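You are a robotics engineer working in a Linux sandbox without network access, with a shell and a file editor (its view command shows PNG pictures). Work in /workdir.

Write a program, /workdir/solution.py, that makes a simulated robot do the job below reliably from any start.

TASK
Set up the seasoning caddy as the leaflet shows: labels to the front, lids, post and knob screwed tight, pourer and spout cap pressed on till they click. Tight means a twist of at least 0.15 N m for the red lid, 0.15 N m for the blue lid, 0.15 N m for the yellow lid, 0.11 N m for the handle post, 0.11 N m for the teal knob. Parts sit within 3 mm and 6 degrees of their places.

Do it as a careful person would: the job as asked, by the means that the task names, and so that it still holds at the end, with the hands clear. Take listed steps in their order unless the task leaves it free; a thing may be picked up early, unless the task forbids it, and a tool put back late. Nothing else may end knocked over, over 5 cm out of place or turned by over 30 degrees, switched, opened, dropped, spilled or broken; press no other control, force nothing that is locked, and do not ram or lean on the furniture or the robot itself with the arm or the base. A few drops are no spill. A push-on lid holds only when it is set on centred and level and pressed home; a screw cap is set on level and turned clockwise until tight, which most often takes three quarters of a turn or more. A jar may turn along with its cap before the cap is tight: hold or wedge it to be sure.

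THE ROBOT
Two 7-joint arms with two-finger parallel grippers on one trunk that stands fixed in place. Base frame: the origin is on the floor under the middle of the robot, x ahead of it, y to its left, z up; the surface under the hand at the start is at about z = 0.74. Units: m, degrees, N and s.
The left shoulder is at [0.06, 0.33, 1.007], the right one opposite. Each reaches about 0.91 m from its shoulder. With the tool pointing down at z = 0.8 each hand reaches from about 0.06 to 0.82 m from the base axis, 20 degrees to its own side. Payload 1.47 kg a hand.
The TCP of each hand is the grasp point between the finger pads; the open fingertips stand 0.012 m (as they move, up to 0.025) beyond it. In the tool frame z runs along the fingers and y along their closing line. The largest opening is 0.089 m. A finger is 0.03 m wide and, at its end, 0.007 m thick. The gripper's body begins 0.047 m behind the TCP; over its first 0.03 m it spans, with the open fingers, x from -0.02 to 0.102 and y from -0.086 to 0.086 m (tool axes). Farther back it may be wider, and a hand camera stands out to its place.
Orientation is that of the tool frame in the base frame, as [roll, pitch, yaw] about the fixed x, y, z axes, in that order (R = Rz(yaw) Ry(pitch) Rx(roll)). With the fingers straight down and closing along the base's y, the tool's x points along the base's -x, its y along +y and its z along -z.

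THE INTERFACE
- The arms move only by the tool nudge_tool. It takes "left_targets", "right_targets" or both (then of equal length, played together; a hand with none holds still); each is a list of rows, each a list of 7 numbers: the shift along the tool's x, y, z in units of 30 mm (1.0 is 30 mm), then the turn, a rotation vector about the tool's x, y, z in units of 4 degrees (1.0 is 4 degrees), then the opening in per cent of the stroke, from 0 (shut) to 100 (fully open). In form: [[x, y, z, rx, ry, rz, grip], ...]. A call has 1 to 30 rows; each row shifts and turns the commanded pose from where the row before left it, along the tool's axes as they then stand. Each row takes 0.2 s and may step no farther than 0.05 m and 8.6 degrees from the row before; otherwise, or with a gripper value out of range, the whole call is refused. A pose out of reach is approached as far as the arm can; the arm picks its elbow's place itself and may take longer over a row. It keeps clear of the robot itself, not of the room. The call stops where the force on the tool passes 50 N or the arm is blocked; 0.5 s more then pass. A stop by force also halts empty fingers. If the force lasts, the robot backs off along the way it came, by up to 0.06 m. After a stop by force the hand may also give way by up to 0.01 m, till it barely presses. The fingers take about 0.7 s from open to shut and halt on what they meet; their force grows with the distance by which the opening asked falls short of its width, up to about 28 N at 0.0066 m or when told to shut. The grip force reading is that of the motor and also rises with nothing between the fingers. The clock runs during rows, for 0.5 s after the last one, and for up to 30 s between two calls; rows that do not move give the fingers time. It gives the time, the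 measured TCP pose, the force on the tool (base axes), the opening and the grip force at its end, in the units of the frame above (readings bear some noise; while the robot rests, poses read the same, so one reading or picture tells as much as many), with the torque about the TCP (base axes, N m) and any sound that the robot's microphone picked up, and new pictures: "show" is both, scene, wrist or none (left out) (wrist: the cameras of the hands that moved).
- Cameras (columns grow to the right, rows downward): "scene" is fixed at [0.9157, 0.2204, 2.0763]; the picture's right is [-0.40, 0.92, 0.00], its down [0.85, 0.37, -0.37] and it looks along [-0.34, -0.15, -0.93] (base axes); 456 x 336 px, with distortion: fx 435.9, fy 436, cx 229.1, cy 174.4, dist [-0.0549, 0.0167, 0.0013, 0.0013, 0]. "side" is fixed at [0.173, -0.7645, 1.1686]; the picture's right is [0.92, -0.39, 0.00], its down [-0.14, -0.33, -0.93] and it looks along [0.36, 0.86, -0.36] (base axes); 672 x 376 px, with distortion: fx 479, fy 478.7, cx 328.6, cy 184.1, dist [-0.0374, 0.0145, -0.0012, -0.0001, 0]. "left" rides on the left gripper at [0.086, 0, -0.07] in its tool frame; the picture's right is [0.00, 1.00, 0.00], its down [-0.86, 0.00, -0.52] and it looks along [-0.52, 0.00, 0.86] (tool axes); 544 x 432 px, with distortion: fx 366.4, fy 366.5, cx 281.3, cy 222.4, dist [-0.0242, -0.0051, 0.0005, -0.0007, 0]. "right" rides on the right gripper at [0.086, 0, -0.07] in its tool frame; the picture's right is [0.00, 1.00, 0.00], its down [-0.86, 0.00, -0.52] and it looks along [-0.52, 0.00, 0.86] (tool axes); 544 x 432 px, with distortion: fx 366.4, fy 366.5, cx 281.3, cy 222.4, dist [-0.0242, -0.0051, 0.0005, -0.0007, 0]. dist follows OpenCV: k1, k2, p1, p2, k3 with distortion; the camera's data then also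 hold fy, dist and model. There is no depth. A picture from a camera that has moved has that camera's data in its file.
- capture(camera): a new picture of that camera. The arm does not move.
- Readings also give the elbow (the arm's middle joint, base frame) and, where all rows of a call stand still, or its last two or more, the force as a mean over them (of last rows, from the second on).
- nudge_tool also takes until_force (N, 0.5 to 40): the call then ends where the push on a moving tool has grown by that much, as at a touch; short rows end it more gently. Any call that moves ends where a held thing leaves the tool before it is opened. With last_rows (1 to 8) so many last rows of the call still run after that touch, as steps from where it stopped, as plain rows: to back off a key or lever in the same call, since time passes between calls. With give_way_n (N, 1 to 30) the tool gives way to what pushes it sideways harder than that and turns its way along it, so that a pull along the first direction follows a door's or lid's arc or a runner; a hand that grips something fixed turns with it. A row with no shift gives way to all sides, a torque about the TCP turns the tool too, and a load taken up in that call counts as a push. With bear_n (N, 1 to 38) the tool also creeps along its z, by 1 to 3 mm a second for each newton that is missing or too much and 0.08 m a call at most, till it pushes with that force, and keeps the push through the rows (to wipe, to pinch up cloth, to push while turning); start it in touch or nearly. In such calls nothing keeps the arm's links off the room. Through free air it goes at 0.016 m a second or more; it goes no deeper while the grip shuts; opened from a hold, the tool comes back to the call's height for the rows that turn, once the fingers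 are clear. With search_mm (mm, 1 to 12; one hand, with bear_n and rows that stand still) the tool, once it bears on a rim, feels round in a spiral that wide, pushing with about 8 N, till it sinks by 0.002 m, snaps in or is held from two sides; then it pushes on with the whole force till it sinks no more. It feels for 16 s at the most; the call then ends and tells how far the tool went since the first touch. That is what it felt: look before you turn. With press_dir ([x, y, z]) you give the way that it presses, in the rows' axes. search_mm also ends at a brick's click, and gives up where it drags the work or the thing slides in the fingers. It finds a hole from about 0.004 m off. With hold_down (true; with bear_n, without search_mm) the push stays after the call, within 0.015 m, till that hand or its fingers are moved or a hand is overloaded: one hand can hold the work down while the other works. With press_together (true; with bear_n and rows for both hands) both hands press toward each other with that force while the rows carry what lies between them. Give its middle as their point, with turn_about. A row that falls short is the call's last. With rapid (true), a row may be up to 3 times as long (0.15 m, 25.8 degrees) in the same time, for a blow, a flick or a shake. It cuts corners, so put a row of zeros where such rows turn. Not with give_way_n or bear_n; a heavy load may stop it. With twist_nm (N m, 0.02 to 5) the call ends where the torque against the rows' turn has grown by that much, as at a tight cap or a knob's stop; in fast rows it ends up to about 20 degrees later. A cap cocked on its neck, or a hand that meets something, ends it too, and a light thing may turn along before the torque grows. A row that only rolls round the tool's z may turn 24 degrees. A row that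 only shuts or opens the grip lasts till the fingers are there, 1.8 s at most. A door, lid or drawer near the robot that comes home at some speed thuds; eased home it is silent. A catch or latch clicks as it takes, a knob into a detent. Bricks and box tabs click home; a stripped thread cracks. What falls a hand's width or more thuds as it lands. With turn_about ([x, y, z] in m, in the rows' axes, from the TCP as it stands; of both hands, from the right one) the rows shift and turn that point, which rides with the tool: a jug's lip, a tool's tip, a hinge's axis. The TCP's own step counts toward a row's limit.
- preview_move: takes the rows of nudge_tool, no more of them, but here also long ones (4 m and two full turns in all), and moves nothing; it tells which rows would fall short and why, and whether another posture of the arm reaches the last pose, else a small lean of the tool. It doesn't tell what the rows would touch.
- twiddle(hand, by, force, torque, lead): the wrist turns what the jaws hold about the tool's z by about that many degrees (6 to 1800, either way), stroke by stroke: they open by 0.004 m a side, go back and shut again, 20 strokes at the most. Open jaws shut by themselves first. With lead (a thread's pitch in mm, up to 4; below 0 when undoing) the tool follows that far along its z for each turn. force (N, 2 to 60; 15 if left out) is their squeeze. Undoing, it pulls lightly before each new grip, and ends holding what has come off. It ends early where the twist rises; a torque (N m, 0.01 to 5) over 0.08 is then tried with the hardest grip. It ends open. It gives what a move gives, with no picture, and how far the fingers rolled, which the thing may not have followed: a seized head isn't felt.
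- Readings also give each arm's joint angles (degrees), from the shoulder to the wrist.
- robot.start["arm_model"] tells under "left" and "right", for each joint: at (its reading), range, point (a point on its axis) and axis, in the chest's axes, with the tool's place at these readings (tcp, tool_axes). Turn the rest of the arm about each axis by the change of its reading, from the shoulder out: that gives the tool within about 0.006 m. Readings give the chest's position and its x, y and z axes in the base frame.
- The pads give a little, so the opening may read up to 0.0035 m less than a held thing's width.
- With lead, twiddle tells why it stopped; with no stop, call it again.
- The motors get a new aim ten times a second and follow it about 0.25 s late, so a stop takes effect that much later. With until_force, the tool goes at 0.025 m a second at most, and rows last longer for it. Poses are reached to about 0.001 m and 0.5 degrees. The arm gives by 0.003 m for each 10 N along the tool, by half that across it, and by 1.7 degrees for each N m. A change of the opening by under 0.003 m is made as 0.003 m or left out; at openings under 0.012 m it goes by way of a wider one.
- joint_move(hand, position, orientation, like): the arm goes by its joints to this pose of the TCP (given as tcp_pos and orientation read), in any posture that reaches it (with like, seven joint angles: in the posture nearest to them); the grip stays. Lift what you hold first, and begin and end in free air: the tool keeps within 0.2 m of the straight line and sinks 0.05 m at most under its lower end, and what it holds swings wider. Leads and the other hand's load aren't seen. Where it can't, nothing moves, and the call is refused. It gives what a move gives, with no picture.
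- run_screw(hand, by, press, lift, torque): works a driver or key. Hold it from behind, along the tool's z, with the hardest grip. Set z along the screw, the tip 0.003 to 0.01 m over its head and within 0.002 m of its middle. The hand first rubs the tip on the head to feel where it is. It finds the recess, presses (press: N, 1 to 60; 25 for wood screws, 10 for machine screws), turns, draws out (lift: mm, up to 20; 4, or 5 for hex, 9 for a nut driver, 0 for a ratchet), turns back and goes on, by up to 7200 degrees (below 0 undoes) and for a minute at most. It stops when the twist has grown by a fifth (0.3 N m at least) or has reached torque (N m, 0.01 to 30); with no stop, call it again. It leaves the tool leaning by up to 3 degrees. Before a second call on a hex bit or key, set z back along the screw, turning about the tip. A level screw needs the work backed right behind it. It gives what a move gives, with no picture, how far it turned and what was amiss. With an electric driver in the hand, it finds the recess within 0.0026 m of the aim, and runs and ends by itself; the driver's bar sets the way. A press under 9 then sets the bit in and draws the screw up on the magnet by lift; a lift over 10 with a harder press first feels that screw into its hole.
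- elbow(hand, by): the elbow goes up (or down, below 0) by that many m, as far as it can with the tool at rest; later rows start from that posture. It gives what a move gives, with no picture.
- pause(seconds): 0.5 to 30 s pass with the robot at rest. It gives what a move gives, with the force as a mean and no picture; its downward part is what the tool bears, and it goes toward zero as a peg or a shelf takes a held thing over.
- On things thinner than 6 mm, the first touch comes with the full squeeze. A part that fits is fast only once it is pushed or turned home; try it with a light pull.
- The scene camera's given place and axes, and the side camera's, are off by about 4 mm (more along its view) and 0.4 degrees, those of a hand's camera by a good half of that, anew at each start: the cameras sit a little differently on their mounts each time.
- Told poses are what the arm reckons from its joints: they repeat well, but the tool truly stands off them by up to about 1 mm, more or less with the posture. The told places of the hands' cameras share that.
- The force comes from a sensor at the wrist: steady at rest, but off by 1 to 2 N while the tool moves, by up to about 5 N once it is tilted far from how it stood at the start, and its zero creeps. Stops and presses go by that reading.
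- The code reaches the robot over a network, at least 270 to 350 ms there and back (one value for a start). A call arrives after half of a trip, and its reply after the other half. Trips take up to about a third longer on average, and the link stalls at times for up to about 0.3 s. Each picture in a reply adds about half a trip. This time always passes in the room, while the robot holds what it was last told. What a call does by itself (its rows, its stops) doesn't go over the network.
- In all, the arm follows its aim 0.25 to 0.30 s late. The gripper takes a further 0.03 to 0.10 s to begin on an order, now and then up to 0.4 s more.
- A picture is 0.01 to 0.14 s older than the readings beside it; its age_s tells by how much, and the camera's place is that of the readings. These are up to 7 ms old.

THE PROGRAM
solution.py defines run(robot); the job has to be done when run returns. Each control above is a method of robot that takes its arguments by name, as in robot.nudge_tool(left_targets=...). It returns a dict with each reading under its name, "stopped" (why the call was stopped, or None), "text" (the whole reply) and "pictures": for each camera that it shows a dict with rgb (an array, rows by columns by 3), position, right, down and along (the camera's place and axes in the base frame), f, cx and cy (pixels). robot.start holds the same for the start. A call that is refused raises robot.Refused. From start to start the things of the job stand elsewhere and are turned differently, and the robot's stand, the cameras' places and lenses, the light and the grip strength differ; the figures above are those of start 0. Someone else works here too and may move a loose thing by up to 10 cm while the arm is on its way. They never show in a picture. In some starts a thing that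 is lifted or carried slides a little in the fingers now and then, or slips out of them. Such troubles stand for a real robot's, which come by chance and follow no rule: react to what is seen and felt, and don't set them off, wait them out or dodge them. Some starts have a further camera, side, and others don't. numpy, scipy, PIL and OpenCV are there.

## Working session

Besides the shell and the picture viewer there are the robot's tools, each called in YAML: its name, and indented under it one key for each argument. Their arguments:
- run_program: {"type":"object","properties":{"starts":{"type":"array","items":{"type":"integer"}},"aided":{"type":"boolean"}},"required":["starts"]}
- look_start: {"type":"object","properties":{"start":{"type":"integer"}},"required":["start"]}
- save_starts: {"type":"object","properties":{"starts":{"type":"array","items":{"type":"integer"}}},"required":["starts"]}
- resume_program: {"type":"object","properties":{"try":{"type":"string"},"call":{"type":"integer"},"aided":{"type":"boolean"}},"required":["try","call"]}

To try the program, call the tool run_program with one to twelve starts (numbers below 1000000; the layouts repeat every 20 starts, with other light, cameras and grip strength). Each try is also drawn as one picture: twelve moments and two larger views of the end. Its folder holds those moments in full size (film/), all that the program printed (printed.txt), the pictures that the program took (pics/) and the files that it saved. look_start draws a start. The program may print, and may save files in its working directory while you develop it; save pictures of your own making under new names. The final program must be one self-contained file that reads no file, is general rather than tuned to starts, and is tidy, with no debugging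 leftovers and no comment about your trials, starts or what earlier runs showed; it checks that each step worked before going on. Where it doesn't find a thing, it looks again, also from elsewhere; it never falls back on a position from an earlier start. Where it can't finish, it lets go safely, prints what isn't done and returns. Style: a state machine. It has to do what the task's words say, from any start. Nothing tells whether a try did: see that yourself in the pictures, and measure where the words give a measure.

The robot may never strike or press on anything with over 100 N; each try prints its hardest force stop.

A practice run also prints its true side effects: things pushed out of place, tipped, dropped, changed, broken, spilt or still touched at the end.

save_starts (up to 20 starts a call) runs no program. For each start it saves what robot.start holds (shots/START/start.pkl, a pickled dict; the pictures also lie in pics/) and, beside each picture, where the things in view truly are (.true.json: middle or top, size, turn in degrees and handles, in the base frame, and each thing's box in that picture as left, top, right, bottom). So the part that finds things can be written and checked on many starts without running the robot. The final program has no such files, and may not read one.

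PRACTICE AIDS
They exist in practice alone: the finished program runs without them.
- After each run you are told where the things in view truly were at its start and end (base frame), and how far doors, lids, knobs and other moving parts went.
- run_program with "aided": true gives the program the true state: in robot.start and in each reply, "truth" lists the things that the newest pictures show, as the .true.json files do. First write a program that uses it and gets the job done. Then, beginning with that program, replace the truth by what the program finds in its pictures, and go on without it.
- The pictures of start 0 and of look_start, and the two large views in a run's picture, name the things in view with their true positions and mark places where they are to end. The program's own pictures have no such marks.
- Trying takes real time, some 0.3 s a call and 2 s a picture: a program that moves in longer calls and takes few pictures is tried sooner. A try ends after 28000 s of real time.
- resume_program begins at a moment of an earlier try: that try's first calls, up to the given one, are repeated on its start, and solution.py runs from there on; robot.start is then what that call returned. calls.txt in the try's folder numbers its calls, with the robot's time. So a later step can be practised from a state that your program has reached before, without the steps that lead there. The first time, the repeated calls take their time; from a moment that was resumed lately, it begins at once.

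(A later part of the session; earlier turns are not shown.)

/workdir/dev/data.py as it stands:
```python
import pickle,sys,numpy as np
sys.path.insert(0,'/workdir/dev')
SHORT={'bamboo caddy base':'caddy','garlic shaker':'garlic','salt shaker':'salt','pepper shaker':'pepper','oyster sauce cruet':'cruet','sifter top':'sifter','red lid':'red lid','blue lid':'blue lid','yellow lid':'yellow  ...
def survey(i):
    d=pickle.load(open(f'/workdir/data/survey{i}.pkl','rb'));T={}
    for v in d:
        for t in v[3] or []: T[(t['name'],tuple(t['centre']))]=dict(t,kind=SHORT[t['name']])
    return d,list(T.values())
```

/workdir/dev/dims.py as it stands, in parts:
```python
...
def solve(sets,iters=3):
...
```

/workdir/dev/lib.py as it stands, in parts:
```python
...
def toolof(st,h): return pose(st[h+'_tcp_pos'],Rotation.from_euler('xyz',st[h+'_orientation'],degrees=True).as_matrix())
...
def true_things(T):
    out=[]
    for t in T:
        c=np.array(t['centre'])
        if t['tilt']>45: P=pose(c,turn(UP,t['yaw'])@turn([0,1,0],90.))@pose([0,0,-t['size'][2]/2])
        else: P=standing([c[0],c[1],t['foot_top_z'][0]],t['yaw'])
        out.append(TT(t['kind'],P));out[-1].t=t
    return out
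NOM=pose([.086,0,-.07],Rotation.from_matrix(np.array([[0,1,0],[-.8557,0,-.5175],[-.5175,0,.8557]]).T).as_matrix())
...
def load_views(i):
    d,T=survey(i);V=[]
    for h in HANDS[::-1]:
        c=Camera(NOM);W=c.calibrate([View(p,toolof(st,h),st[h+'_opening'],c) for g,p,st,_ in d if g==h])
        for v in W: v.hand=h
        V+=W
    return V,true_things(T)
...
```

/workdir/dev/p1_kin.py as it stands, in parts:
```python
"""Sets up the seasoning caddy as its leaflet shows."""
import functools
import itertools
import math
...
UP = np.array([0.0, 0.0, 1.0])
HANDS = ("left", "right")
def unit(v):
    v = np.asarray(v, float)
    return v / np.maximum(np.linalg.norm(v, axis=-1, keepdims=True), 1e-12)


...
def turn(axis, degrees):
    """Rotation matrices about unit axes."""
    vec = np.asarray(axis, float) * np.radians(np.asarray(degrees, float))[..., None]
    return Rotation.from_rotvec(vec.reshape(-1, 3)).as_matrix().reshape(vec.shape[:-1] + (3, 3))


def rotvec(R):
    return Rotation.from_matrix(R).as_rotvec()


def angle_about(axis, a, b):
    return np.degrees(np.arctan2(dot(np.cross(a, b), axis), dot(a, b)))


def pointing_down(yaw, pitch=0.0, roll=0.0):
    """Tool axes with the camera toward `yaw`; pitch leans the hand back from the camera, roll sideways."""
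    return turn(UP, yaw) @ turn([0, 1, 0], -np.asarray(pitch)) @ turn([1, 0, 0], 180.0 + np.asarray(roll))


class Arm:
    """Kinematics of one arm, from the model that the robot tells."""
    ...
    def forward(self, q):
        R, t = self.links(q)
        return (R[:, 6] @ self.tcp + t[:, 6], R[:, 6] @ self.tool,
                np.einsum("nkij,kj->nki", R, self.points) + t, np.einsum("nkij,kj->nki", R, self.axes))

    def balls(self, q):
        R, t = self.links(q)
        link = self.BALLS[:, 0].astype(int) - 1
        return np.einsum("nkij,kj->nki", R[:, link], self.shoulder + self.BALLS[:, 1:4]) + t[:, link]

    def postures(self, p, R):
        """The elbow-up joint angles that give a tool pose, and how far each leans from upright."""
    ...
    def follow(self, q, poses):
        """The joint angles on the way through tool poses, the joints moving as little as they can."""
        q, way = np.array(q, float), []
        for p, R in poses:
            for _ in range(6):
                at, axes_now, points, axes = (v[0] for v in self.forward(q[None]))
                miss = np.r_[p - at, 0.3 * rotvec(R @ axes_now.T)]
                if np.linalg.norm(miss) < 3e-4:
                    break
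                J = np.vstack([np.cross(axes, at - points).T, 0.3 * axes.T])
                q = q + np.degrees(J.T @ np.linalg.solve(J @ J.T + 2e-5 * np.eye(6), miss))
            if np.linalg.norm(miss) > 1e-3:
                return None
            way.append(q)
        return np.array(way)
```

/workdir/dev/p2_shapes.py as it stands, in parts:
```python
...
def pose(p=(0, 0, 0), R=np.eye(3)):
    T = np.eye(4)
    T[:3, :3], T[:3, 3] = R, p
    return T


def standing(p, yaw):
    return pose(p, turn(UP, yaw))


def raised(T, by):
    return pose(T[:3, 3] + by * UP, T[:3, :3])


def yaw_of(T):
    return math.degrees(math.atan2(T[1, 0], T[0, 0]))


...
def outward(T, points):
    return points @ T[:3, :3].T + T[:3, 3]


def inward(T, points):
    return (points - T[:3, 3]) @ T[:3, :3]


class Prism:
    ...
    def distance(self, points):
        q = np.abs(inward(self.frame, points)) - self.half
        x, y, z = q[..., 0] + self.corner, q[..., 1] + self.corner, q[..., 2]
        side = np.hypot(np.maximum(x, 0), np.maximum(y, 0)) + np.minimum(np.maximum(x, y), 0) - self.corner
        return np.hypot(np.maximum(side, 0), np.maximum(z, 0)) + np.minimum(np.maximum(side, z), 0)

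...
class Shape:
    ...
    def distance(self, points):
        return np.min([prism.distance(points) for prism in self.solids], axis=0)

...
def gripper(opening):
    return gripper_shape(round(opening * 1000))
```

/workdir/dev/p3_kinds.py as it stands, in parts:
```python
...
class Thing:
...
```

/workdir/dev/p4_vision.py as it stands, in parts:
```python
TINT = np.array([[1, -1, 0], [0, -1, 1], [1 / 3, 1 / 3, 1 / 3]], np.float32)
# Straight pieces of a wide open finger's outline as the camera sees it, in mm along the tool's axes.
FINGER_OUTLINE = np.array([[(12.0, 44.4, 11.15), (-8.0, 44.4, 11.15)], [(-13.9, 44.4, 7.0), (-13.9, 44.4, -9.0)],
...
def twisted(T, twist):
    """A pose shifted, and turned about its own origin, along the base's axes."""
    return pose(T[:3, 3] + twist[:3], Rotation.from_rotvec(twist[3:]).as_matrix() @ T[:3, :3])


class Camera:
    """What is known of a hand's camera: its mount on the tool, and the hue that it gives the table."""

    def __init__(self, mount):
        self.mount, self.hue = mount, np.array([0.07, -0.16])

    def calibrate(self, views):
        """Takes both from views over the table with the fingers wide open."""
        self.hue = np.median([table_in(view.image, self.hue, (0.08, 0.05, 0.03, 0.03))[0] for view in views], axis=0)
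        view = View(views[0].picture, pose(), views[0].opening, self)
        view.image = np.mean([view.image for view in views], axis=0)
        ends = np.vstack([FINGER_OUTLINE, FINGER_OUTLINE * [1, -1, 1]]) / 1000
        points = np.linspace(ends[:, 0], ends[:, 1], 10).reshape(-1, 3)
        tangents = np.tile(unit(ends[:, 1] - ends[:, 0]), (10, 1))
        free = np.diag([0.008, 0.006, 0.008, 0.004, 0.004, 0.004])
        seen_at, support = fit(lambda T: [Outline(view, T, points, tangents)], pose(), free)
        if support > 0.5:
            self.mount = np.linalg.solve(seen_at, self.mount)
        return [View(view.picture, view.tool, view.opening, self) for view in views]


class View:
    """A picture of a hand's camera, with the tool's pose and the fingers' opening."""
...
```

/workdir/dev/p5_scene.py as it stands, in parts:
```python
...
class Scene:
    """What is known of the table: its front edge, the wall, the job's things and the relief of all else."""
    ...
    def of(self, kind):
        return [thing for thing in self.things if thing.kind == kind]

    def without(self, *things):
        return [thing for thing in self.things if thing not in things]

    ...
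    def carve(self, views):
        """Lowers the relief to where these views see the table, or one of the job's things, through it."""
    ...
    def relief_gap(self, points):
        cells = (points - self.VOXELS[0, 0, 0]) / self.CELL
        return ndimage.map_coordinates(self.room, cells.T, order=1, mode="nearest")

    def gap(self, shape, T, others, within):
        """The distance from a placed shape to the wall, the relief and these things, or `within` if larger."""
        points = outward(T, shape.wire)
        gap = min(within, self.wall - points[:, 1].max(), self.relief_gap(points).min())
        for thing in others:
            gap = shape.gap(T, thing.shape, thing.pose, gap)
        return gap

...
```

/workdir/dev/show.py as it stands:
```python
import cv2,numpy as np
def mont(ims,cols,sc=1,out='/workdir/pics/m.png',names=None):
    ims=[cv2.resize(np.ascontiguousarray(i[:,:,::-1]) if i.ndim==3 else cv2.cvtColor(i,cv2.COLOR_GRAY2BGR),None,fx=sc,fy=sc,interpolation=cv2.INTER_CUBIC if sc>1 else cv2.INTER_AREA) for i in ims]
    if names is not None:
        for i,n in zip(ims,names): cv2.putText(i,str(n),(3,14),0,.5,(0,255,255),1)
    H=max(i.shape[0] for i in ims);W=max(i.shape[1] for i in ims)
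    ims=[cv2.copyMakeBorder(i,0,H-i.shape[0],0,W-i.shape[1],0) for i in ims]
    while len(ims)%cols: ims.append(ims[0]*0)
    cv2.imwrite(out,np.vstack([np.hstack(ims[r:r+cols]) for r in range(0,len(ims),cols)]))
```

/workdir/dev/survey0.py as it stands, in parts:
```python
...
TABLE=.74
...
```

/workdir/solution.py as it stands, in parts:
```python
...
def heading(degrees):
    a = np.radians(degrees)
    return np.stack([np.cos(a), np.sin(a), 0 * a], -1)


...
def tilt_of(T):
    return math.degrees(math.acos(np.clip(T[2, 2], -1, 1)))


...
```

```bash
cd /workdir && cat > dev/p6_plan.py <<'E'


# In mm: a kind's width between the pads, the height at which they meet it, and how far the fingertips go past that.
GRIPS = {**dict.fromkeys(CONTENTS, (45.9, 54, 13)), "cruet": (45.9, 64, 14), "sifter": (34.3, 13, 3),
         **dict.fromkeys(("red lid", "blue lid", "yellow lid"), (43.7, 14, 9)), "pourer": (31.6, 11, 7),
         "cap": (17.7, 13, 9), "post": (24.5, 110, 20), "knob": (42.2, 23, 19), "spoon": (27.5, 100, 10)}
HOMES = {"left": pose([0.3, 0.3, 1.08], pointing_down(0)), "right": pose([0.27, -0.45, 1.08], pointing_down(0))}
WIDE = 0.0888

Stance = collections.namedtuple("Stance", "cost tool rise q")
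Transfer = collections.namedtuple("Transfer", "cost hand opening pick goal")


def width_of(kind):
    return GRIPS[kind][0] / 1000


def fingertips(opening):
    """How far the fingertips stand beyond the TCP."""
    return gripper(opening).high[2]


def turns_of(kind):
    return np.arange(0.0, 360.0, {"spoon": 180}.get(kind, PERIODS.get(kind, 30)))


def grasps(kind):
    """The tool poses, in a thing's frame, that hold it from above, each with a cost, the cheapest first."""
    width, height, depth = np.array(GRIPS[kind]) / 1000
    found = []
    for pitch, aside in itertools.product((0, 10, -10, 20, -20, 30, -30, 45, -45, 60, -60), (0, 0.009, -0.009)):
        lean = math.radians(abs(pitch))
        pad = [aside, 0, fingertips(width) - max(depth * math.cos(lean) - 0.01 * math.sin(lean), 0.006 * (pitch != 0), 0.003)]
        found.append((abs(pitch) / 12 + 200 * abs(aside), pose(height * UP, pointing_down(0, pitch)) @ pose(-np.array(pad))))
    return sorted(found, key=lambda grasp: grasp[0])


def between(start, end, step, degrees=8.0):
    """Poses along the straight way from one to another, the last included."""
    shift, twist = end[:3, 3] - start[:3, 3], rotvec(end[:3, :3] @ start[:3, :3].T)
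    count = max(1, math.ceil(np.linalg.norm(shift) / step), math.ceil(np.degrees(np.linalg.norm(twist)) / degrees))
    return [twisted(start, np.r_[shift, twist] * (i + 1) / count) for i in range(count)]


class Planner:
    """Finds grasps, postures and ways that keep an arm clear of all that the scene holds."""

    def __init__(self, body, scene):
        self.body, self.arms, self.scene = body, body.arms, scene

    def arm_gaps(self, hand, q):
        """For each posture, how near the arm's links come to the wall, the relief, the things or the other arm."""
        other, radii = HANDS[hand == "left"], Arm.BALLS[:, 4]
        balls = self.arms[hand].balls(q)
        gaps = np.minimum(self.scene.wall - balls[..., 1], self.scene.relief_gap(balls.reshape(-1, 3)).reshape(len(q), -1))
        if (balls[..., 2] - radii).min() < TABLE + 0.22:
            gaps = np.min([gaps, balls[..., 2] - TABLE] + [
                thing.shape.distance(inward(thing.pose, balls)) for thing in self.scene.things], axis=0)
        idle = self.arms[other].balls(self.body.resting_joints(other)[None])[0]
        apart = (np.linalg.norm(balls[:, :, None] - idle, axis=-1) - radii - 0.03).min(axis=2)
        return (np.minimum(gaps, apart) - radii).min(axis=1)

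    def hand_gap(self, hand, tool, opening, others, within):
        shape = gripper(opening)
        points = outward(tool, shape.wire)
        pillar = np.linalg.norm((points - self.arms[hand].shoulder)[:, :2], axis=1).min() - 0.085
        table = 3 * (points[:, 2].min() - TABLE)
        return self.scene.gap(shape, tool, others, min(within, pillar, table))

    def glides(self, hand, q, corners):
        """The postures in which the arm follows straight ways through these tool poses, or None if it can't."""
        arm = self.arms[hand]
        poses = [T for ends in zip([arm.tool_at(q)] + corners, corners) for T in between(*ends, 0.02)]
        way = arm.follow(q, poses)
        if way is None or arm.room(way).min() < min(4, arm.room(q).min() - 0.5) or way[:, 3].min() < min(34, q[3] - 0.5):
            return None
        gaps = self.arm_gaps(hand, np.vstack([q, way]))
        return way if gaps.min() > min(0.008, gaps[0] - 0.002) else None

    def stance(self, hand, tool, opening, others, rises=(0.0,)):
        """The best way for an arm to take this tool pose and to hover over it by one of the rises, or None."""
        arm = self.arms[hand]
        if tool[2, 2] > -0.4 or np.linalg.norm(tool[:3, 3] - arm.shoulder) > 0.9:
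            return None
        q, lean = arm.postures(tool[:3, 3], tool[:3, :3])
        gap = self.hand_gap(hand, tool, opening, others, 0.015) if len(q) else 0
        if gap < 0.0025:
            return None
        gaps = self.arm_gaps(hand, q)
        costs = ((lean / 40) ** 2 + np.sum(np.maximum(1 - arm.room(q) / 25, 0) ** 2, axis=1) * 3
                 + np.maximum(1 - gaps / 0.06, 0) ** 2 * 4 + np.maximum(60 - q[:, 3], 0) / 15
                 + np.maximum(1 - np.abs(q[:, 5]) / 25, 0) * 3 + (np.abs(q[:, [0, 2, 4]]) / 200).sum(axis=1)
                 + (1 - gap / 0.015) ** 2 * 3 + 1e3 * (gaps < 0.01))
        best = costs.argmin()
        for number, rise in enumerate(rises if costs[best] < 1e3 else ()):
            way = self.glides(hand, q[best], [raised(tool, rise)])
            if way is not None and all(self.hand_gap(hand, T, opening, others, 0.003) > 0.002
                                       for T in between(tool, raised(tool, rise), 0.03)):
                return Stance(costs[best] + number, tool, rise, way[-1])
        return None

    def stances(self, hand, tools, opening, others, rises=(0.0,)):
        """Those of the tool poses that an arm can take, the best first."""
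        now = self.body.joints(hand)
        found = filter(None, (self.stance(hand, tool, opening, others, rises) for tool in tools))
        return sorted(found, key=lambda stance: stance.cost + np.abs(stance.q - now).max() / 600)

    def is_clear(self, hand, way, opening, load, margin, swung):
        """Whether the hand and its load keep a margin through these postures. Swung ones also count the wall."""
        others = self.scene.without(load and load[0])
        for q in way:
            tool = self.arms[hand].tool_at(q)
            if self.hand_gap(hand, tool, opening, others, margin) < margin:
                return False
            if load and self.scene.gap(load[0].shape, tool @ load[1], others, margin, swung) < margin:
                return False
        return True

    def escapes(self, hand, q, level, opening, load):
        """Straight ways from a posture up to a level: their cost, their corners and the posture at the end."""
        tool = self.arms[hand].tool_at(q)
        rise = max(level - tool[2, 3], 0)
        back = unit(([0.42, 0.3 * self.arms[hand].shoulder[1], 0] - tool[:3, 3]) * [1, 1, 0])
        found = []
        for cost, upright, away in ((0, 1, 0), (1, 1, 0.12), (2, 0.4, 0.12), (3, 0, 0.12)):
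            corners = [raised(tool, upright * rise), pose(tool[:3, 3] + rise * UP + away * back, tool[:3, :3])]
            way = self.glides(hand, q, corners)
            if way is not None and (not away or self.is_clear(hand, way[1:], opening, load, 0.002, False)):
                found.append((cost, corners, way[-1]))
        return found

    def swing(self, hand, start, end, opening, load):
        """The postures at which to halt on a move by the joints, or None if that move isn't clear."""
        way = np.linspace(start, end, 2 + int(np.max(np.abs(end - start) / [2, 2, 2, 2, 4, 4, 8])))
        gaps = self.arm_gaps(hand, way)
        order = np.argsort(np.arange(len(way)) * 0.618 % 1)
        if gaps.min() < min(0.02, gaps[[0, -1]].min() - 0.003) or not self.is_clear(
                hand, way[order], opening, load, 0.02, True):
            return None
        points, halts, first = self.arms[hand].forward(way)[0], [], 0
        for last in range(2, len(way)):
            part = points[first:last + 1]
            if np.linalg.norm(part - np.linspace(part[0], part[-1], len(part)), axis=1).max() > 0.1 or (
                    part[:, 2].min() < part[[0, -1], 2].min() - 0.025):
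                first = last - 1
                halts.append(way[first])
        return halts + [end]

    def route(self, hand, start, end, opening, load=None):
        """A low way between two postures: corners to rise through, postures to swing through, corners to sink through.

        A load is the thing held, with its pose in the tool's frame."""
        heights = self.arms[hand].forward(np.array([start, end]))[0][:, 2]
        for level in heights.max() + np.array([0, 0.025, 0.05, 0.08, 0.12, 0.17, 0.24]):
            pairs = itertools.product(*(self.escapes(hand, q, level, opening, load) for q in (start, end)))
            for (_, up, first), (_, down, last) in sorted(pairs, key=lambda pair: pair[0][0] + pair[1][0]):
                halts = self.swing(hand, first, last, opening, load)
                if halts:
                    return up, halts, [down[0], self.arms[hand].tool_at(end)]
        return None

    def lookouts(self, target, eyes):
        """Hands and stances, the best first, whose camera sees a point from one of these places."""
        found = []
        for hand, eye in itertools.product(HANDS, eyes):
            tools = [aimed(eye, target, yaw) for yaw in range(0, 360, 45)]
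            found += [(stance.cost + 4 * (1 + stance.tool[2, 2]), hand, stance)
                      for stance in self.stances(hand, tools, WIDE, self.scene.things)]
        return [entry[1:] for entry in sorted(found, key=lambda entry: entry[0])]

    def picks(self, hand, thing, grasp, turns):
        """The openings and stances, the best first, in which a hand can take a thing with this grasp."""
        top = outward(thing.pose, thing.shape.wire)[:, 2].max()
        tools = [tool for tool in (thing.pose @ standing([0, 0, 0], yaw) @ grasp for yaw in turns)
                 if abs(tool[2, 1]) < 0.2]
        for play in (0.018, 0.009) if tools else ():
            opening = width_of(thing.kind) + play
            over = top - outward(tools[0], gripper(opening).wire)[:, 2].min()
            stances = self.stances(hand, tools, opening, self.scene.without(thing), (over + 0.03, over + 0.012))
            if stances:
                return [(opening, stance._replace(cost=stance.cost + 1.5 * (play < 0.01))) for stance in stances]
        return []

    def places(self, hand, thing, hold, goal, sunk):
        """The stances, the best first, that set a held thing at its goal, into which it sinks that far."""
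        turns = (0,) if thing.kind in PERIODS else turns_of(thing.kind)
        tools = [goal @ standing([0, 0, 0], yaw) @ np.linalg.inv(hold) for yaw in turns]
        return self.stances(hand, tools, width_of(thing.kind) + 0.009, self.scene.without(thing),
                            (sunk + 0.03, sunk + 0.018, sunk + 0.008))

    def transfer(self, thing, goal, sunk, coaxial):
        """The best way to take a thing and set it at its goal in one go, or None."""
        kind, best = thing.kind, None
        groups = [[yaw] for yaw in turns_of(kind)] if kind in PERIODS else [turns_of(kind)]
        for (cost, grasp), hand, turns in itertools.product(grasps(kind)[:1 if coaxial else None], HANDS, groups):
            if best and best.cost < cost + 1:
                break
            for opening, pick in self.picks(hand, thing, grasp, turns)[:1]:
                hold = np.linalg.solve(pick.tool, thing.pose)
                for place in self.places(hand, thing, hold, goal, sunk)[:1]:
                    total = cost + pick.cost + place.cost
                    if (best is None or total < best.cost) and self.route(
                            hand, pick.q, place.q, width_of(kind), (thing, hold)):
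                        best = Transfer(total, hand, opening, pick, goal)
        return best

    def free_spots(self, thing):
        """Places on the table with much room round them, near its middle, the best first."""
        points = Scene.VOXELS[::2, ::2, 1].reshape(-1, 3)
        room = np.min([self.scene.relief_gap(points), points[:, 0] - self.scene.front, self.scene.wall - points[:, 1] - 0.05] + [
            other.shape.distance(inward(other.pose, points)) for other in self.scene.without(thing)], axis=0)
        costs = np.linalg.norm((points[:, :2] - [0.42, 0]) * [1.5, 1], axis=1) - 5 * np.minimum(room, 0.08) + (room < 0.045)
        spots = []
        while len(spots) < 6 and costs.min() < 0.5:
            spots.append(points[costs.argmin()] * [1, 1, 0])
            costs[np.linalg.norm(points[:, :2] - spots[-1][:2], axis=1) < 0.07] = 1
        return spots

    def relay(self, thing, goal, sunk, coaxial):
        """A way to stand a thing on a free spot from which it can go to its goal in one go, or None."""
        stood = thing.pose
        for spot, yaw in itertools.product(self.free_spots(thing), (0, 45, 90, 135) if thing.kind in PERIODS else (0,)):
            there = standing(spot + TABLE * UP, yaw_of(goal) + yaw)
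            thing.pose = there
            onward = self.transfer(thing, goal, sunk, coaxial)
            thing.pose = stood
            found = onward and self.transfer(thing, there, 0.0, False)
            if found:
                return found
        return None
E
python3 - <<'E'
s=open('dev/p1_kin.py').read()
s=s.replace("import functools\n","import collections\nimport functools\n",1)
s=s.replace('''    def balls(self, q):''','''    def tool_at(self, q):
        p, R = self.forward(q[None])[:2]
        return pose(p[0], R[0])

    def balls(self, q):''')
s=s.replace('''        for p, R in poses:
''','''        for T in poses:
''').replace("miss = np.r_[p - at, 0.3 * rotvec(R @ axes_now.T)]","miss = np.r_[T[:3, 3] - at, 0.3 * rotvec(T[:3, :3] @ axes_now.T)]")
open('dev/p1_kin.py','w').write(s)
s=open('dev/p5_scene.py').read()
s=s.replace('''    def gap(self, shape, T, others, within):
        """The distance from a placed shape to the wall, the relief and these things, or `within` if larger."""
        points = outward(T, shape.wire)
        gap = min(within, self.wall - points[:, 1].max(), self.relief_gap(points).min())
''','''    def gap(self, shape, T, others, within, walled=True):
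        """The distance from a placed shape to the relief, these things and the wall, or `within` if larger."""
        points = outward(T, shape.wire)
        gap = min(within, self.relief_gap(points).min(), self.wall - points[:, 1].max() if walled else within)
''')
open('dev/p5_scene.py','w').write(s)
s=open('dev/p4_vision.py').read()
s=s.replace('''class Camera:''','''def aimed(eye, target, yaw):
    """A tool pose, turned as near to `yaw` as it can be, whose camera sees a target from this place."""
    R = pointing_down(yaw)
    ray, wanted = R @ unit([-0.42, 0, 1]), unit(target - eye)
    axis = unit(np.cross(ray, wanted))
    R = turn(axis, angle_about(axis, ray, wanted)) @ R
    return pose(eye - R @ CAMERA_PLACE, R)


class Camera:''').replace("# Straight pieces of a wide","CAMERA_PLACE = np.array([0.086, 0, -0.07])\n# Straight pieces of a wide")
open('dev/p4_vision.py','w').write(s)
E
cat > dev/p7_steps.py <<'E'


class Step:
    """One part's place in the leaflet. Lengths are given in mm.

    `place` is where it ends on its base; it sinks `sunk` into that, and comes to `rest` that far above its
    place before it is screwed (at that `pitch`, to that `torque` in N m) or pressed on."""

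    def __init__(self, kind, base, place, sunk, rest=0.0, pitch=None, torque=None, pressed=False):
        self.kind, self.base, self.pitch, self.torque, self.pressed = kind, base, pitch, torque, pressed
        self.place, self.sunk, self.rest = pose(np.array(place) / 1000), sunk / 1000, rest / 1000
        self.name = kind if base == "caddy" else f"{kind} on the {base}"


def leaflet():
    return [*(Step(kind, "caddy", (x, 0, 10), 20) for kind, (x, _) in POCKETS.items()),
            *(Step("sifter", shaker, (0, 0, 78), 8) for shaker in CONTENTS),
            *(Step(POCKETS[shaker][1] + " lid", shaker, (0, 0, 75), 20, 4.5, 4.0, 0.36) for shaker in CONTENTS),
            Step("pourer", "cruet", (0, 0, 100), 12, 1, pressed=True),
            Step("cap", "pourer", (0, 0, 24), 14, 2, pressed=True),
            Step("post", "caddy", (0, 20, 30), 14, 6, 1.25, 0.3),
            Step("knob", "post", (0, 0, 130), 12, 9, 1.25, 0.3),
            Step("spoon", "caddy", (0, -34, 30), 28)]
E
cat > dev/tplan.py <<'E'
exec(open('/workdir/dev/lib.py').read())
import time
class FB:
    def __init__(s,st):
        s.arms={h:Arm(st,h) for h in HANDS};s.q={}
        for h in HANDS:
            q,l=s.arms[h].postures(HOMES[h][:3,3],HOMES[h][:3,:3]);s.q[h]=q[np.argmin(abs(l)+abs(q[:,[0,2,4]]).sum(1)/10)]
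        s.home=dict(s.q)
    def joints(s,h): return s.q[h]
    def resting_joints(s,h): return s.home[h]
def load(s):
    d,T=survey(s);S=Scene(.5);S.front,S.wall,S.relief,F=pickle.load(open(f'/workdir/data/scene{s}.pkl','rb'))
    S.things=[Thing(t.kind,t.pose) for t in true_things(T)];S.carve([])
    B=FB(d[0][2]);return S,B,Planner(B,S)
def desc(tr,thing):
    return '%s%.0f%s'%(tr.hand[0],math.degrees(math.acos(min(1,-tr.pick.tool[2,2]))),'/%.0f'%tr.cost if tr.cost>7 else '')
if __name__=='__main__':
  for s in map(int,sys.argv[1:]):
    S,B,P=load(s);o=[];t0=time.time()
    for st in leaflet():
        goal=S.of(st.base)[0].pose@st.place
        th=min((t for t in S.of(st.kind) if not t.mounted),key=lambda t:np.linalg.norm(t.middle-goal[:3,3]))
        tr=P.transfer(th,goal,st.sunk,bool(st.pitch));txt=''
        if not tr:
            tr=P.relay(th,goal,st.sunk,bool(st.pitch))
            if tr:
                txt=desc(tr,th)+'>';th.pose=tr.goal;tr=P.transfer(th,goal,st.sunk,bool(st.pitch))
        if tr:
            r=P.route(tr.hand,B.home[tr.hand],tr.pick.q,tr.opening)
            o.append(st.kind[:2]+':'+txt+desc(tr,th)+('' if r else ' NOROUTE'))
        else: o.append(st.kind+':FAIL')
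        th.pose=goal;th.mounted=True
    print(s,'%.0fs'%(time.time()-t0),' '.join(o),flush=True)
E
export OMP_NUM_THREADS=1 OPENBLAS_NUM_THREADS=1; (timeout 550 python3 dev/tplan.py 0 1 2 3 4 5 6 7 8 9 > /tmp/o1 2>&1 & timeout 550 python3 dev/tplan.py 10 11 12 13 14 15 16 17 18 19 > /tmp/o2 2>&1; wait); cat /tmp/o1 /tmp/o2
```

```text
0 16s ga:l0 sa:l0 pe:l10 cr:l10 si:l0 si:l0 si:r0 re:l0 bl:l0 ye:l0 po:r0 ca:r10 po:l0 kn:r0 sp:r0>l60/8
1 14s ga:l0 sa:l0 pe:l0 cr:l0 si:l0 si:l0 si:l0 re:r0 bl:r0 ye:l0 po:l0 ca:l0 po:r0 kn:l0 sp:r60/8
2 14s ga:l0 sa:l0 pe:l20 cr:l30 si:l0 si:l0 si:r0 re:l0 bl:l0 ye:r0 po:r0 cap:FAIL po:r0 kn:r0 sp:l60/8
3 14s ga:l0 sa:l0 pe:l0 cr:l0 si:l0 si:l0 si:l0 re:l0 bl:r0 ye:r0 po:r0 ca:l0 po:l0 kn:r0 sp:l60/8
4 10s ga:l0 sa:l0 pe:l0 cr:l0 si:r0 si:l0 si:l0 re:l0 bl:l0 ye:l0 po:l0 ca:l0 po:r0 kn:l0 sp:r60/8
5 13s ga:l0 sa:l0 pe:l0 cr:l0 si:l0 si:l0 si:r10 re:l0 bl:l0 ye:l0 po:l0 ca:l0 po:l10>l0 kn:l0 sp:l60/9
6 10s ga:l0 sa:l0 pe:l0 cr:l10 si:l0 si:l0 si:l0 re:l0 bl:l0 ye:l0 po:r0 ca:r0 po:r0>l0 kn:r0>l0 sp:l60/9
7 15s ga:l0 sa:l20>l0 pe:l0 cr:l0 si:l0 si:l0 si:r0 re:l0 bl:l0 ye:r0 po:r0 ca:r0 po:r0 kn:r0 sp:l60/8
8 15s ga:l10 sa:l10 pe:l0 cr:l0 si:l0 si:r0 si:r20 re:l0 bl:l0 ye:r0 po:r0 ca:l0 po:r0 kn:l0 sp:l60/8
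9 26s ga:l0 sa:l20 pe:r0 NOROUTE cr:l0 si:l0 si:l10 NOROUTE si:l0 re:r0 bl:l0 ye:r0 po:r0 cap:FAIL po:l0 kn:l0 sp:l60/9
10 16s ga:l0 sa:r10 pe:l0 cr:l0 si:r0 si:r0 si:l0 re:l0 bl:r0 ye:r0 po:l0 ca:l0 po:l0 kn:l0 sp:l60/9
11 26s ga:l0 sa:l0 pe:r0 NOROUTE cr:l0 si:l0 si:r0 si:l10 NOROUTE re:l0 bl:l0 ye:r0 po:r0 cap:FAIL po:r0 kn:l0 sp:l60/8
12 36s garlic:FAIL sa:l0 pe:l0 cr:l0 NOROUTE si:l0 si:l0 si:l20 re:l0 bl:l0 ye:l0 po:r0 cap:FAIL po:r0 kn:l0 sp:l60/9
13 21s ga:l0 sa:l45 pe:l10 cr:l0 si:r0 NOROUTE si:l0 si:l0 re:r0 bl:r0 ye:r0 po:r0 ca:l0 po:r0 kn:r0 sp:r0>l60/8
14 42s garlic:FAIL sa:l0 pe:l0 cr:r10 NOROUTE si:l0 si:l0 si:r0 re:l0 bl:r0 ye:r0 po:r0 cap:FAIL po:r0 kn:l0 sp:l60/8
15 17s ga:l0 sa:l0 pe:l0 cr:l20 si:l0 si:r0 si:l10 re:l0 bl:l0 ye:l0 po:r0 ca:r0 po:r0 kn:l0 sp:l60/10
16 18s ga:l0 sa:r10 pe:l0 cr:l0 si:r0 si:l0 si:l0 re:r0 bl:r0 ye:r0 po:l0 ca:l10 po:r0 kn:l0 sp:r60/11
17 23s ga:l0 sa:l20>l0 pe:l0 cr:l20 si:l0 si:l0 si:r0 re:l0 bl:l0 ye:r0 po:r0 cap:FAIL po:r0 kn:r0>l0 sp:r0>l60/8
18 14s ga:l0 sa:l10 pe:l0 cr:l0 si:l0 si:l0 si:l0 re:l0 bl:l0 ye:l0 po:l0 cap:FAIL po:l0 kn:l0 sp:l60/8
19 12s ga:r0 NOROUTE sa:l0 pe:l0 cr:l0 si:r0 si:l0 si:l0 re:r0 bl:r0 ye:r0 po:l0 ca:l0 po:l0 kn:l0 sp:l60/8
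```

```bash
cd /workdir && git init -q 2>/dev/null; mv dev/p7_steps.py dev/p8_steps.py; cat > dev/p7_body.py <<'E'


class Trouble(Exception):
    """A move didn't go as it should."""


class Body:
    """The robot's two arms: their latest readings, and the simple things that they do."""

    def __init__(self, robot):
        self.robot, self.state = robot, robot.start
        self.arms = {hand: Arm(robot.start, hand) for hand in HANDS}
        self.grips = {hand: 100 * min(1.0, self.opening(hand) / WIDE) for hand in HANDS}
        self.cameras = {hand: Camera(robot.start["pictures"][hand], self.tool(hand)) for hand in HANDS}
        self.homes = {hand: self.home_joints(hand) for hand in HANDS}
        self.heard = ""

    def home_joints(self, hand):
        q, lean = self.arms[hand].postures(HOMES[hand][:3, 3], HOMES[hand][:3, :3])
        return q[np.argmin(np.abs(lean) + np.abs(q[:, [0, 2, 4]]).sum(axis=1) / 10)]

    def tool(self, hand):
        R = Rotation.from_euler("xyz", self.state[f"{hand}_orientation"], degrees=True).as_matrix()
        return pose(self.state[f"{hand}_tcp_pos"], R)

    def joints(self, hand):
        return np.array(self.state[f"{hand}_joint angles"], float)

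    def opening(self, hand):
        return self.state[f"{hand}_opening"]

    def force(self, hand):
        return np.array(self.state[f"{hand}_ft_force"])

    def twist(self, hand):
        return self.state[f"{hand}_moment"][2]

    def call(self, control, **arguments):
        """Gives why the call was stopped, or an empty text."""
        try:
            self.state = getattr(self.robot, control)(**arguments)
        except self.robot.Refused as refusal:
            raise Trouble(f"{control} was refused: {refusal}") from refusal
        self.heard += "".join(line for line in self.state["text"].splitlines() if line.startswith("heard"))
        return self.state["stopped"] or ""

    def nudge(self, hand, moves, **options):
        """Plays rows of shifts (m) and turns (radians) along the tool's axes. Gives why they were stopped."""
        rows = [[*(move[:3] / 0.03).tolist(), *(np.degrees(move[3:]) / 4).tolist(), self.grips[hand]] for move in moves]
        for first in range(0, len(rows), 30):
            stopped = self.call("nudge_tool", **{f"{hand}_targets": rows[first:first + 30]}, **options)
            if stopped:
                return stopped
        return ""

    def hold_still(self, hand, rows, **options):
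        return self.nudge(hand, np.zeros((rows, 6)), **options)

    def follow(self, hand, poses, **options):
        steps = [np.linalg.solve(a, b) for a, b in zip([self.tool(hand)] + poses, poses)]
        return self.nudge(hand, [np.r_[T[:3, 3], rotvec(T[:3, :3])] for T in steps], **options)

    def glide(self, hand, corners, step=0.02):
        """Goes straight through these tool poses, halting briefly at each."""
        poses, last = [], self.tool(hand)
        for corner in corners:
            if np.abs(corner - last).max() > 2e-4:
                poses, last = poses + between(last, corner, step) + [corner], corner
        stopped = self.follow(hand, poses)
        if stopped or np.linalg.norm((self.tool(hand) - last)[:3, 3]) > 0.005:
            raise Trouble(stopped or "the hand fell short of its aim")

    def swing(self, hand, q):
        tool = self.arms[hand].tool_at(q)
        angles = Rotation.from_matrix(tool[:3, :3]).as_euler("xyz", degrees=True)
        stopped = self.call("joint_move", hand=hand, position=tool[:3, 3].tolist(), orientation=angles.tolist(),
                            like=q.tolist())
        if stopped:
            raise Trouble(stopped)

    def lower(self, hand, depth, gently_from=0.0, force=4.0):
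        """Goes straight down by `depth`, slowly from some depth on, and tells whether a touch ended it."""
        start = self.tool(hand)
        slow, end = raised(start, -np.clip(gently_from, 0, depth)), raised(start, -depth)
        stopped = self.follow(hand, between(start, slow, 0.005) + between(slow, end, 0.002), until_force=force)
        if stopped and "as much as was asked" not in stopped:
            raise Trouble(stopped)
        return bool(stopped)

    def set_opening(self, hand, opening):
        grip = 100 * min(1.0, opening / WIDE)
        if abs(grip - self.grips[hand]) > 0.5 or abs(opening - self.opening(hand)) > 0.003:
            self.grips[hand] = grip
            self.hold_still(hand, 1)

    def look(self, hand):
        self.hold_still(hand, 1, show="wrist")
        return self.view(hand)

    def view(self, hand):
        return View(self.state["pictures"][hand], self.tool(hand), self.opening(hand), self.cameras[hand])
E
python3 - <<'E'
s=open('dev/p4_vision.py').read()
s=s.replace('''    def __init__(self, mount):
        self.mount, self.hue = mount, np.array([0.07, -0.16])

    def calibrate(self, views):
        """Takes both from views over the table with the fingers wide open."""
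''','''    def __init__(self, picture, tool):
        self.mount, self.hue = told_mount(picture, tool), np.array([0.07, -0.16])

    def calibrate(self, views):
        """Takes both from views over the table with the fingers wide open, and gives these views anew."""
        told = np.array([told_mount(view.picture, view.tool) for view in views])
        self.mount = pose(told[:, :3, 3].mean(axis=0), Rotation.from_matrix(told[:, :3, :3]).mean().as_matrix())
''')
s=s.replace('''class Camera:''','''def told_mount(picture, tool):
    axes = Rotation.from_matrix(np.array([picture["right"], picture["down"], picture["along"]]).T)
    return np.linalg.solve(tool, pose(picture["position"], axes.as_matrix()))


class Camera:''')
open('dev/p4_vision.py','w').write(s)
s=open('dev/lib.py').read()
s=s.replace("c=Camera(NOM);","c=[Camera(p,toolof(st,h)) for g,p,st,_ in d if g==h][0];")
open('dev/lib.py','w').write(s)
s=open('dev/p6_plan.py').read()
s=s.replace('''    return np.arange(0.0, 360.0, {"spoon": 180}.get(kind, PERIODS.get(kind, 30)))''','''    """The directions about a thing's axis in which the camera may stand when a hand holds it."""
    return (90, 270) if kind == "spoon" else range(0, 360, PERIODS.get(kind, 30))''')
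old=s[s.index("    found = []\n    for pitch, aside"):s.index("def between")]
s=s.replace(old,'''    found = []
    for pitch, aside in itertools.product((0, 10, -10, 20, -20, 30, -30, 45, -45, 60, -60), (0, 0.011, -0.011)):
        lean = math.radians(abs(pitch))
        past = max(depth * math.cos(lean) - 0.01 * math.sin(lean), 0.0045) if pitch else depth
        pad = pose([-aside, 0, past - fingertips(width)])
        found.append((abs(pitch) / 12 + 200 * abs(aside), pose(height * UP, pointing_down(0, pitch)) @ pad))
    return sorted(found, key=lambda grasp: grasp[0])


''')
s=s.replace("self.body.resting_joints(other)[None]","self.body.homes[other][None]")
s=s.replace('''        if tool[2, 2] > -0.4 or np.linalg.norm(tool[:3, 3] - arm.shoulder) > 0.9:
            return None
''','''        across = -tool[1, 3] * np.sign(arm.shoulder[1])
        if tool[2, 2] > -0.4 or across > 0.22 or np.linalg.norm(tool[:3, 3] - arm.shoulder) > 0.9:
            return None
''').replace("+ (1 - gap / 0.015) ** 2 * 3 + 1e3","+ (1 - gap / 0.015) ** 2 * 3 + 8 * max(across, 0) + 1e3")
open('dev/p6_plan.py','w').write(s)
s=open('dev/tplan.py').read()
s=s.replace("s.home=dict","s.homes=dict").replace("B.home[","B.homes[")
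open('dev/tplan.py','w').write(s)
E
cat > dev/x1.py <<'E'

import pickle
def run(robot):
    B=Body(robot);S=Scene(.46);P=Planner(B,S)
    T=robot.start['truth'];c=[t for t in T if 'caddy' in t['name']][0]['centre']
    s=min(DATA,key=lambda s:np.linalg.norm(np.array(DATA[s]['c'])-c));D=DATA[s]
    S.front,S.wall,S.relief=D['front'],D['wall'],np.array(D['relief']);S.things=[Thing(k,np.array(p)) for k,p in D['things']];S.carve([])
    def go(h,q):
        r=P.route(h,B.joints(h),q,B.opening(h))
        if not r: print('no route');return False
        B.glide(h,r[0])
        for w in r[1]: B.swing(h,w)
        B.glide(h,r[2]);return True
    for h in HANDS:
        B.glide(h,[raised(B.tool(h),max(0,1.07-B.tool(h)[2,3]))]);go(h,B.homes[h])
    out=[]
    def peek(tag,tg,eyes):
        L=P.lookouts(tg,eyes)
        if not L: print('none',tag);return
        h,st=L[0];o=HANDS[h=='left']
        if abs(B.joints(o)-B.homes[o]).max()>12: go(o,B.homes[o])
        if go(h,st.q):
            v=B.look(h);out.append((tag,h,v.picture,v.tool,v.opening))
    cap=S.of('cap')[0];sp=S.of('spoon')[0]
    if tilt_of(cap.pose)>45:
        for sg in (1,-1): peek('cap%d'%sg,cap.middle,[cap.middle+.14*(sg*cap.pose[:3,2]*math.cos(e)+UP*math.sin(e)) for e in(.75,)])
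    b=outward(sp.pose,.1*UP)
    peek('top',b,[b+.14*UP])
    for a in (0,90): peek('side%d'%a,b,[b+.15*unit(UP+heading(yaw_of(sp.pose)+a+k)) for k in(0,180)])
    go('right',B.homes['right'])
    pickle.dump((s,out),open('close.pkl','wb'))
    h='left';B.set_opening(h,0)
    for z in(.93,):
        st=P.stances(h,[pose([.55,S.wall-.03,z],aimed(np.zeros(3),-UP,0)[:3,:3]*0+pointing_down(y,p)) for y,p in((90,45),(-90,-35))],0,S.things)
        if not st: print('no wall stance');break
        go(h,st[0].q);T=B.tool(h)
        r=B.follow(h,between(T,pose(T[:3,3]+[0,.05,0],T[:3,:3]),.002),until_force=3)
        print(s,'edge %.3f hand y %.4f arm y %.4f'%(S.wall,outward(B.tool(h),gripper(0).wire)[:,1].max(),(B.arms[h].balls(B.joints(h)[None])[0,:,1]+Arm.BALLS[:,4]).max()),r[:60],B.force(h),B.state['left_moment'])
        B.glide(h,[T])
E
cat > dev/mkdata.py <<'E'
exec(open('/workdir/dev/lib.py').read())
D={}
for s in map(int,sys.argv[1:]):
    fr,w,rel,F=pickle.load(open(f'/workdir/data/scene{s}.pkl','rb'));TH=true_things(survey(s)[1])
    D[s]=dict(c=[t.t['centre'] for t in TH if t.kind=='caddy'][0],front=float(fr),wall=float(w),relief=rel.tolist(),things=[(t.kind,t.pose.round(5).tolist()) for t in TH])
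print('\nDATA=',repr(D).replace(' ',' '))
E
export OMP_NUM_THREADS=1 OPENBLAS_NUM_THREADS=1; python3 dev/mkdata.py 2 9 11 12 14 17 18 > /tmp/data.py; cat dev/p[0-9]_*.py /tmp/data.py dev/x1.py > solution.py; wc solution.py; (timeout 550 python3 dev/tplan.py 2 9 11 13 > /tmp/o1 2>&1 & timeout 550 python3 dev/tplan.py 17 18 19 > /tmp/o2 2>&1; wait); cat /tmp/o1 /tmp/o2
```

```text
  1284  93457 370002 solution.py
2 13s ga:l0 sa:l0 pe:l20 cr:l30 si:l0 si:l0 si:r0 re:l0 bl:l0 ye:r0 po:r0 cap:FAIL po:r0 kn:r0 sp:r10
9 19s ga:l0 sa:l20 pe:l10 cr:l0 si:l0 si:l10 NOROUTE si:r0 re:l0 bl:l0 ye:l0 po:r0 ca:r60/7 po:r0 kn:r0 sp:r0
11 16s ga:l0 sa:l0 pe:l10 cr:l0 si:l0 si:l0 si:l10 NOROUTE re:l0 bl:l0 ye:l0 po:r0 ca:r60/7 po:r0 kn:r0 sp:r10
13 14s ga:l0 sa:l45 pe:l10 cr:l0 si:l0 si:l0 si:r0 re:l0 bl:l0 ye:l0 po:r0 ca:r10 po:r0 kn:r0 sp:r10
17 15s ga:l0 sa:l20>l0 pe:l0 cr:l20 si:l0 si:r0 si:r0 re:l0 bl:l0 ye:r0 po:r0 ca:r60 po:r0 kn:r0>l0 sp:r10
18 14s ga:l0 sa:l0 pe:l0 cr:l0 si:l0 si:l0 si:r0 re:l0 bl:l0 ye:l0 po:l0 ca:l60/8 po:l0 kn:l0 sp:r10
19 11s ga:l0 sa:l0 pe:l0 cr:l0 si:r0 si:l0 si:l0 re:r0 bl:l0 ye:l0 NOROUTE po:l0 ca:l0 po:r0 kn:l0 sp:r10
```

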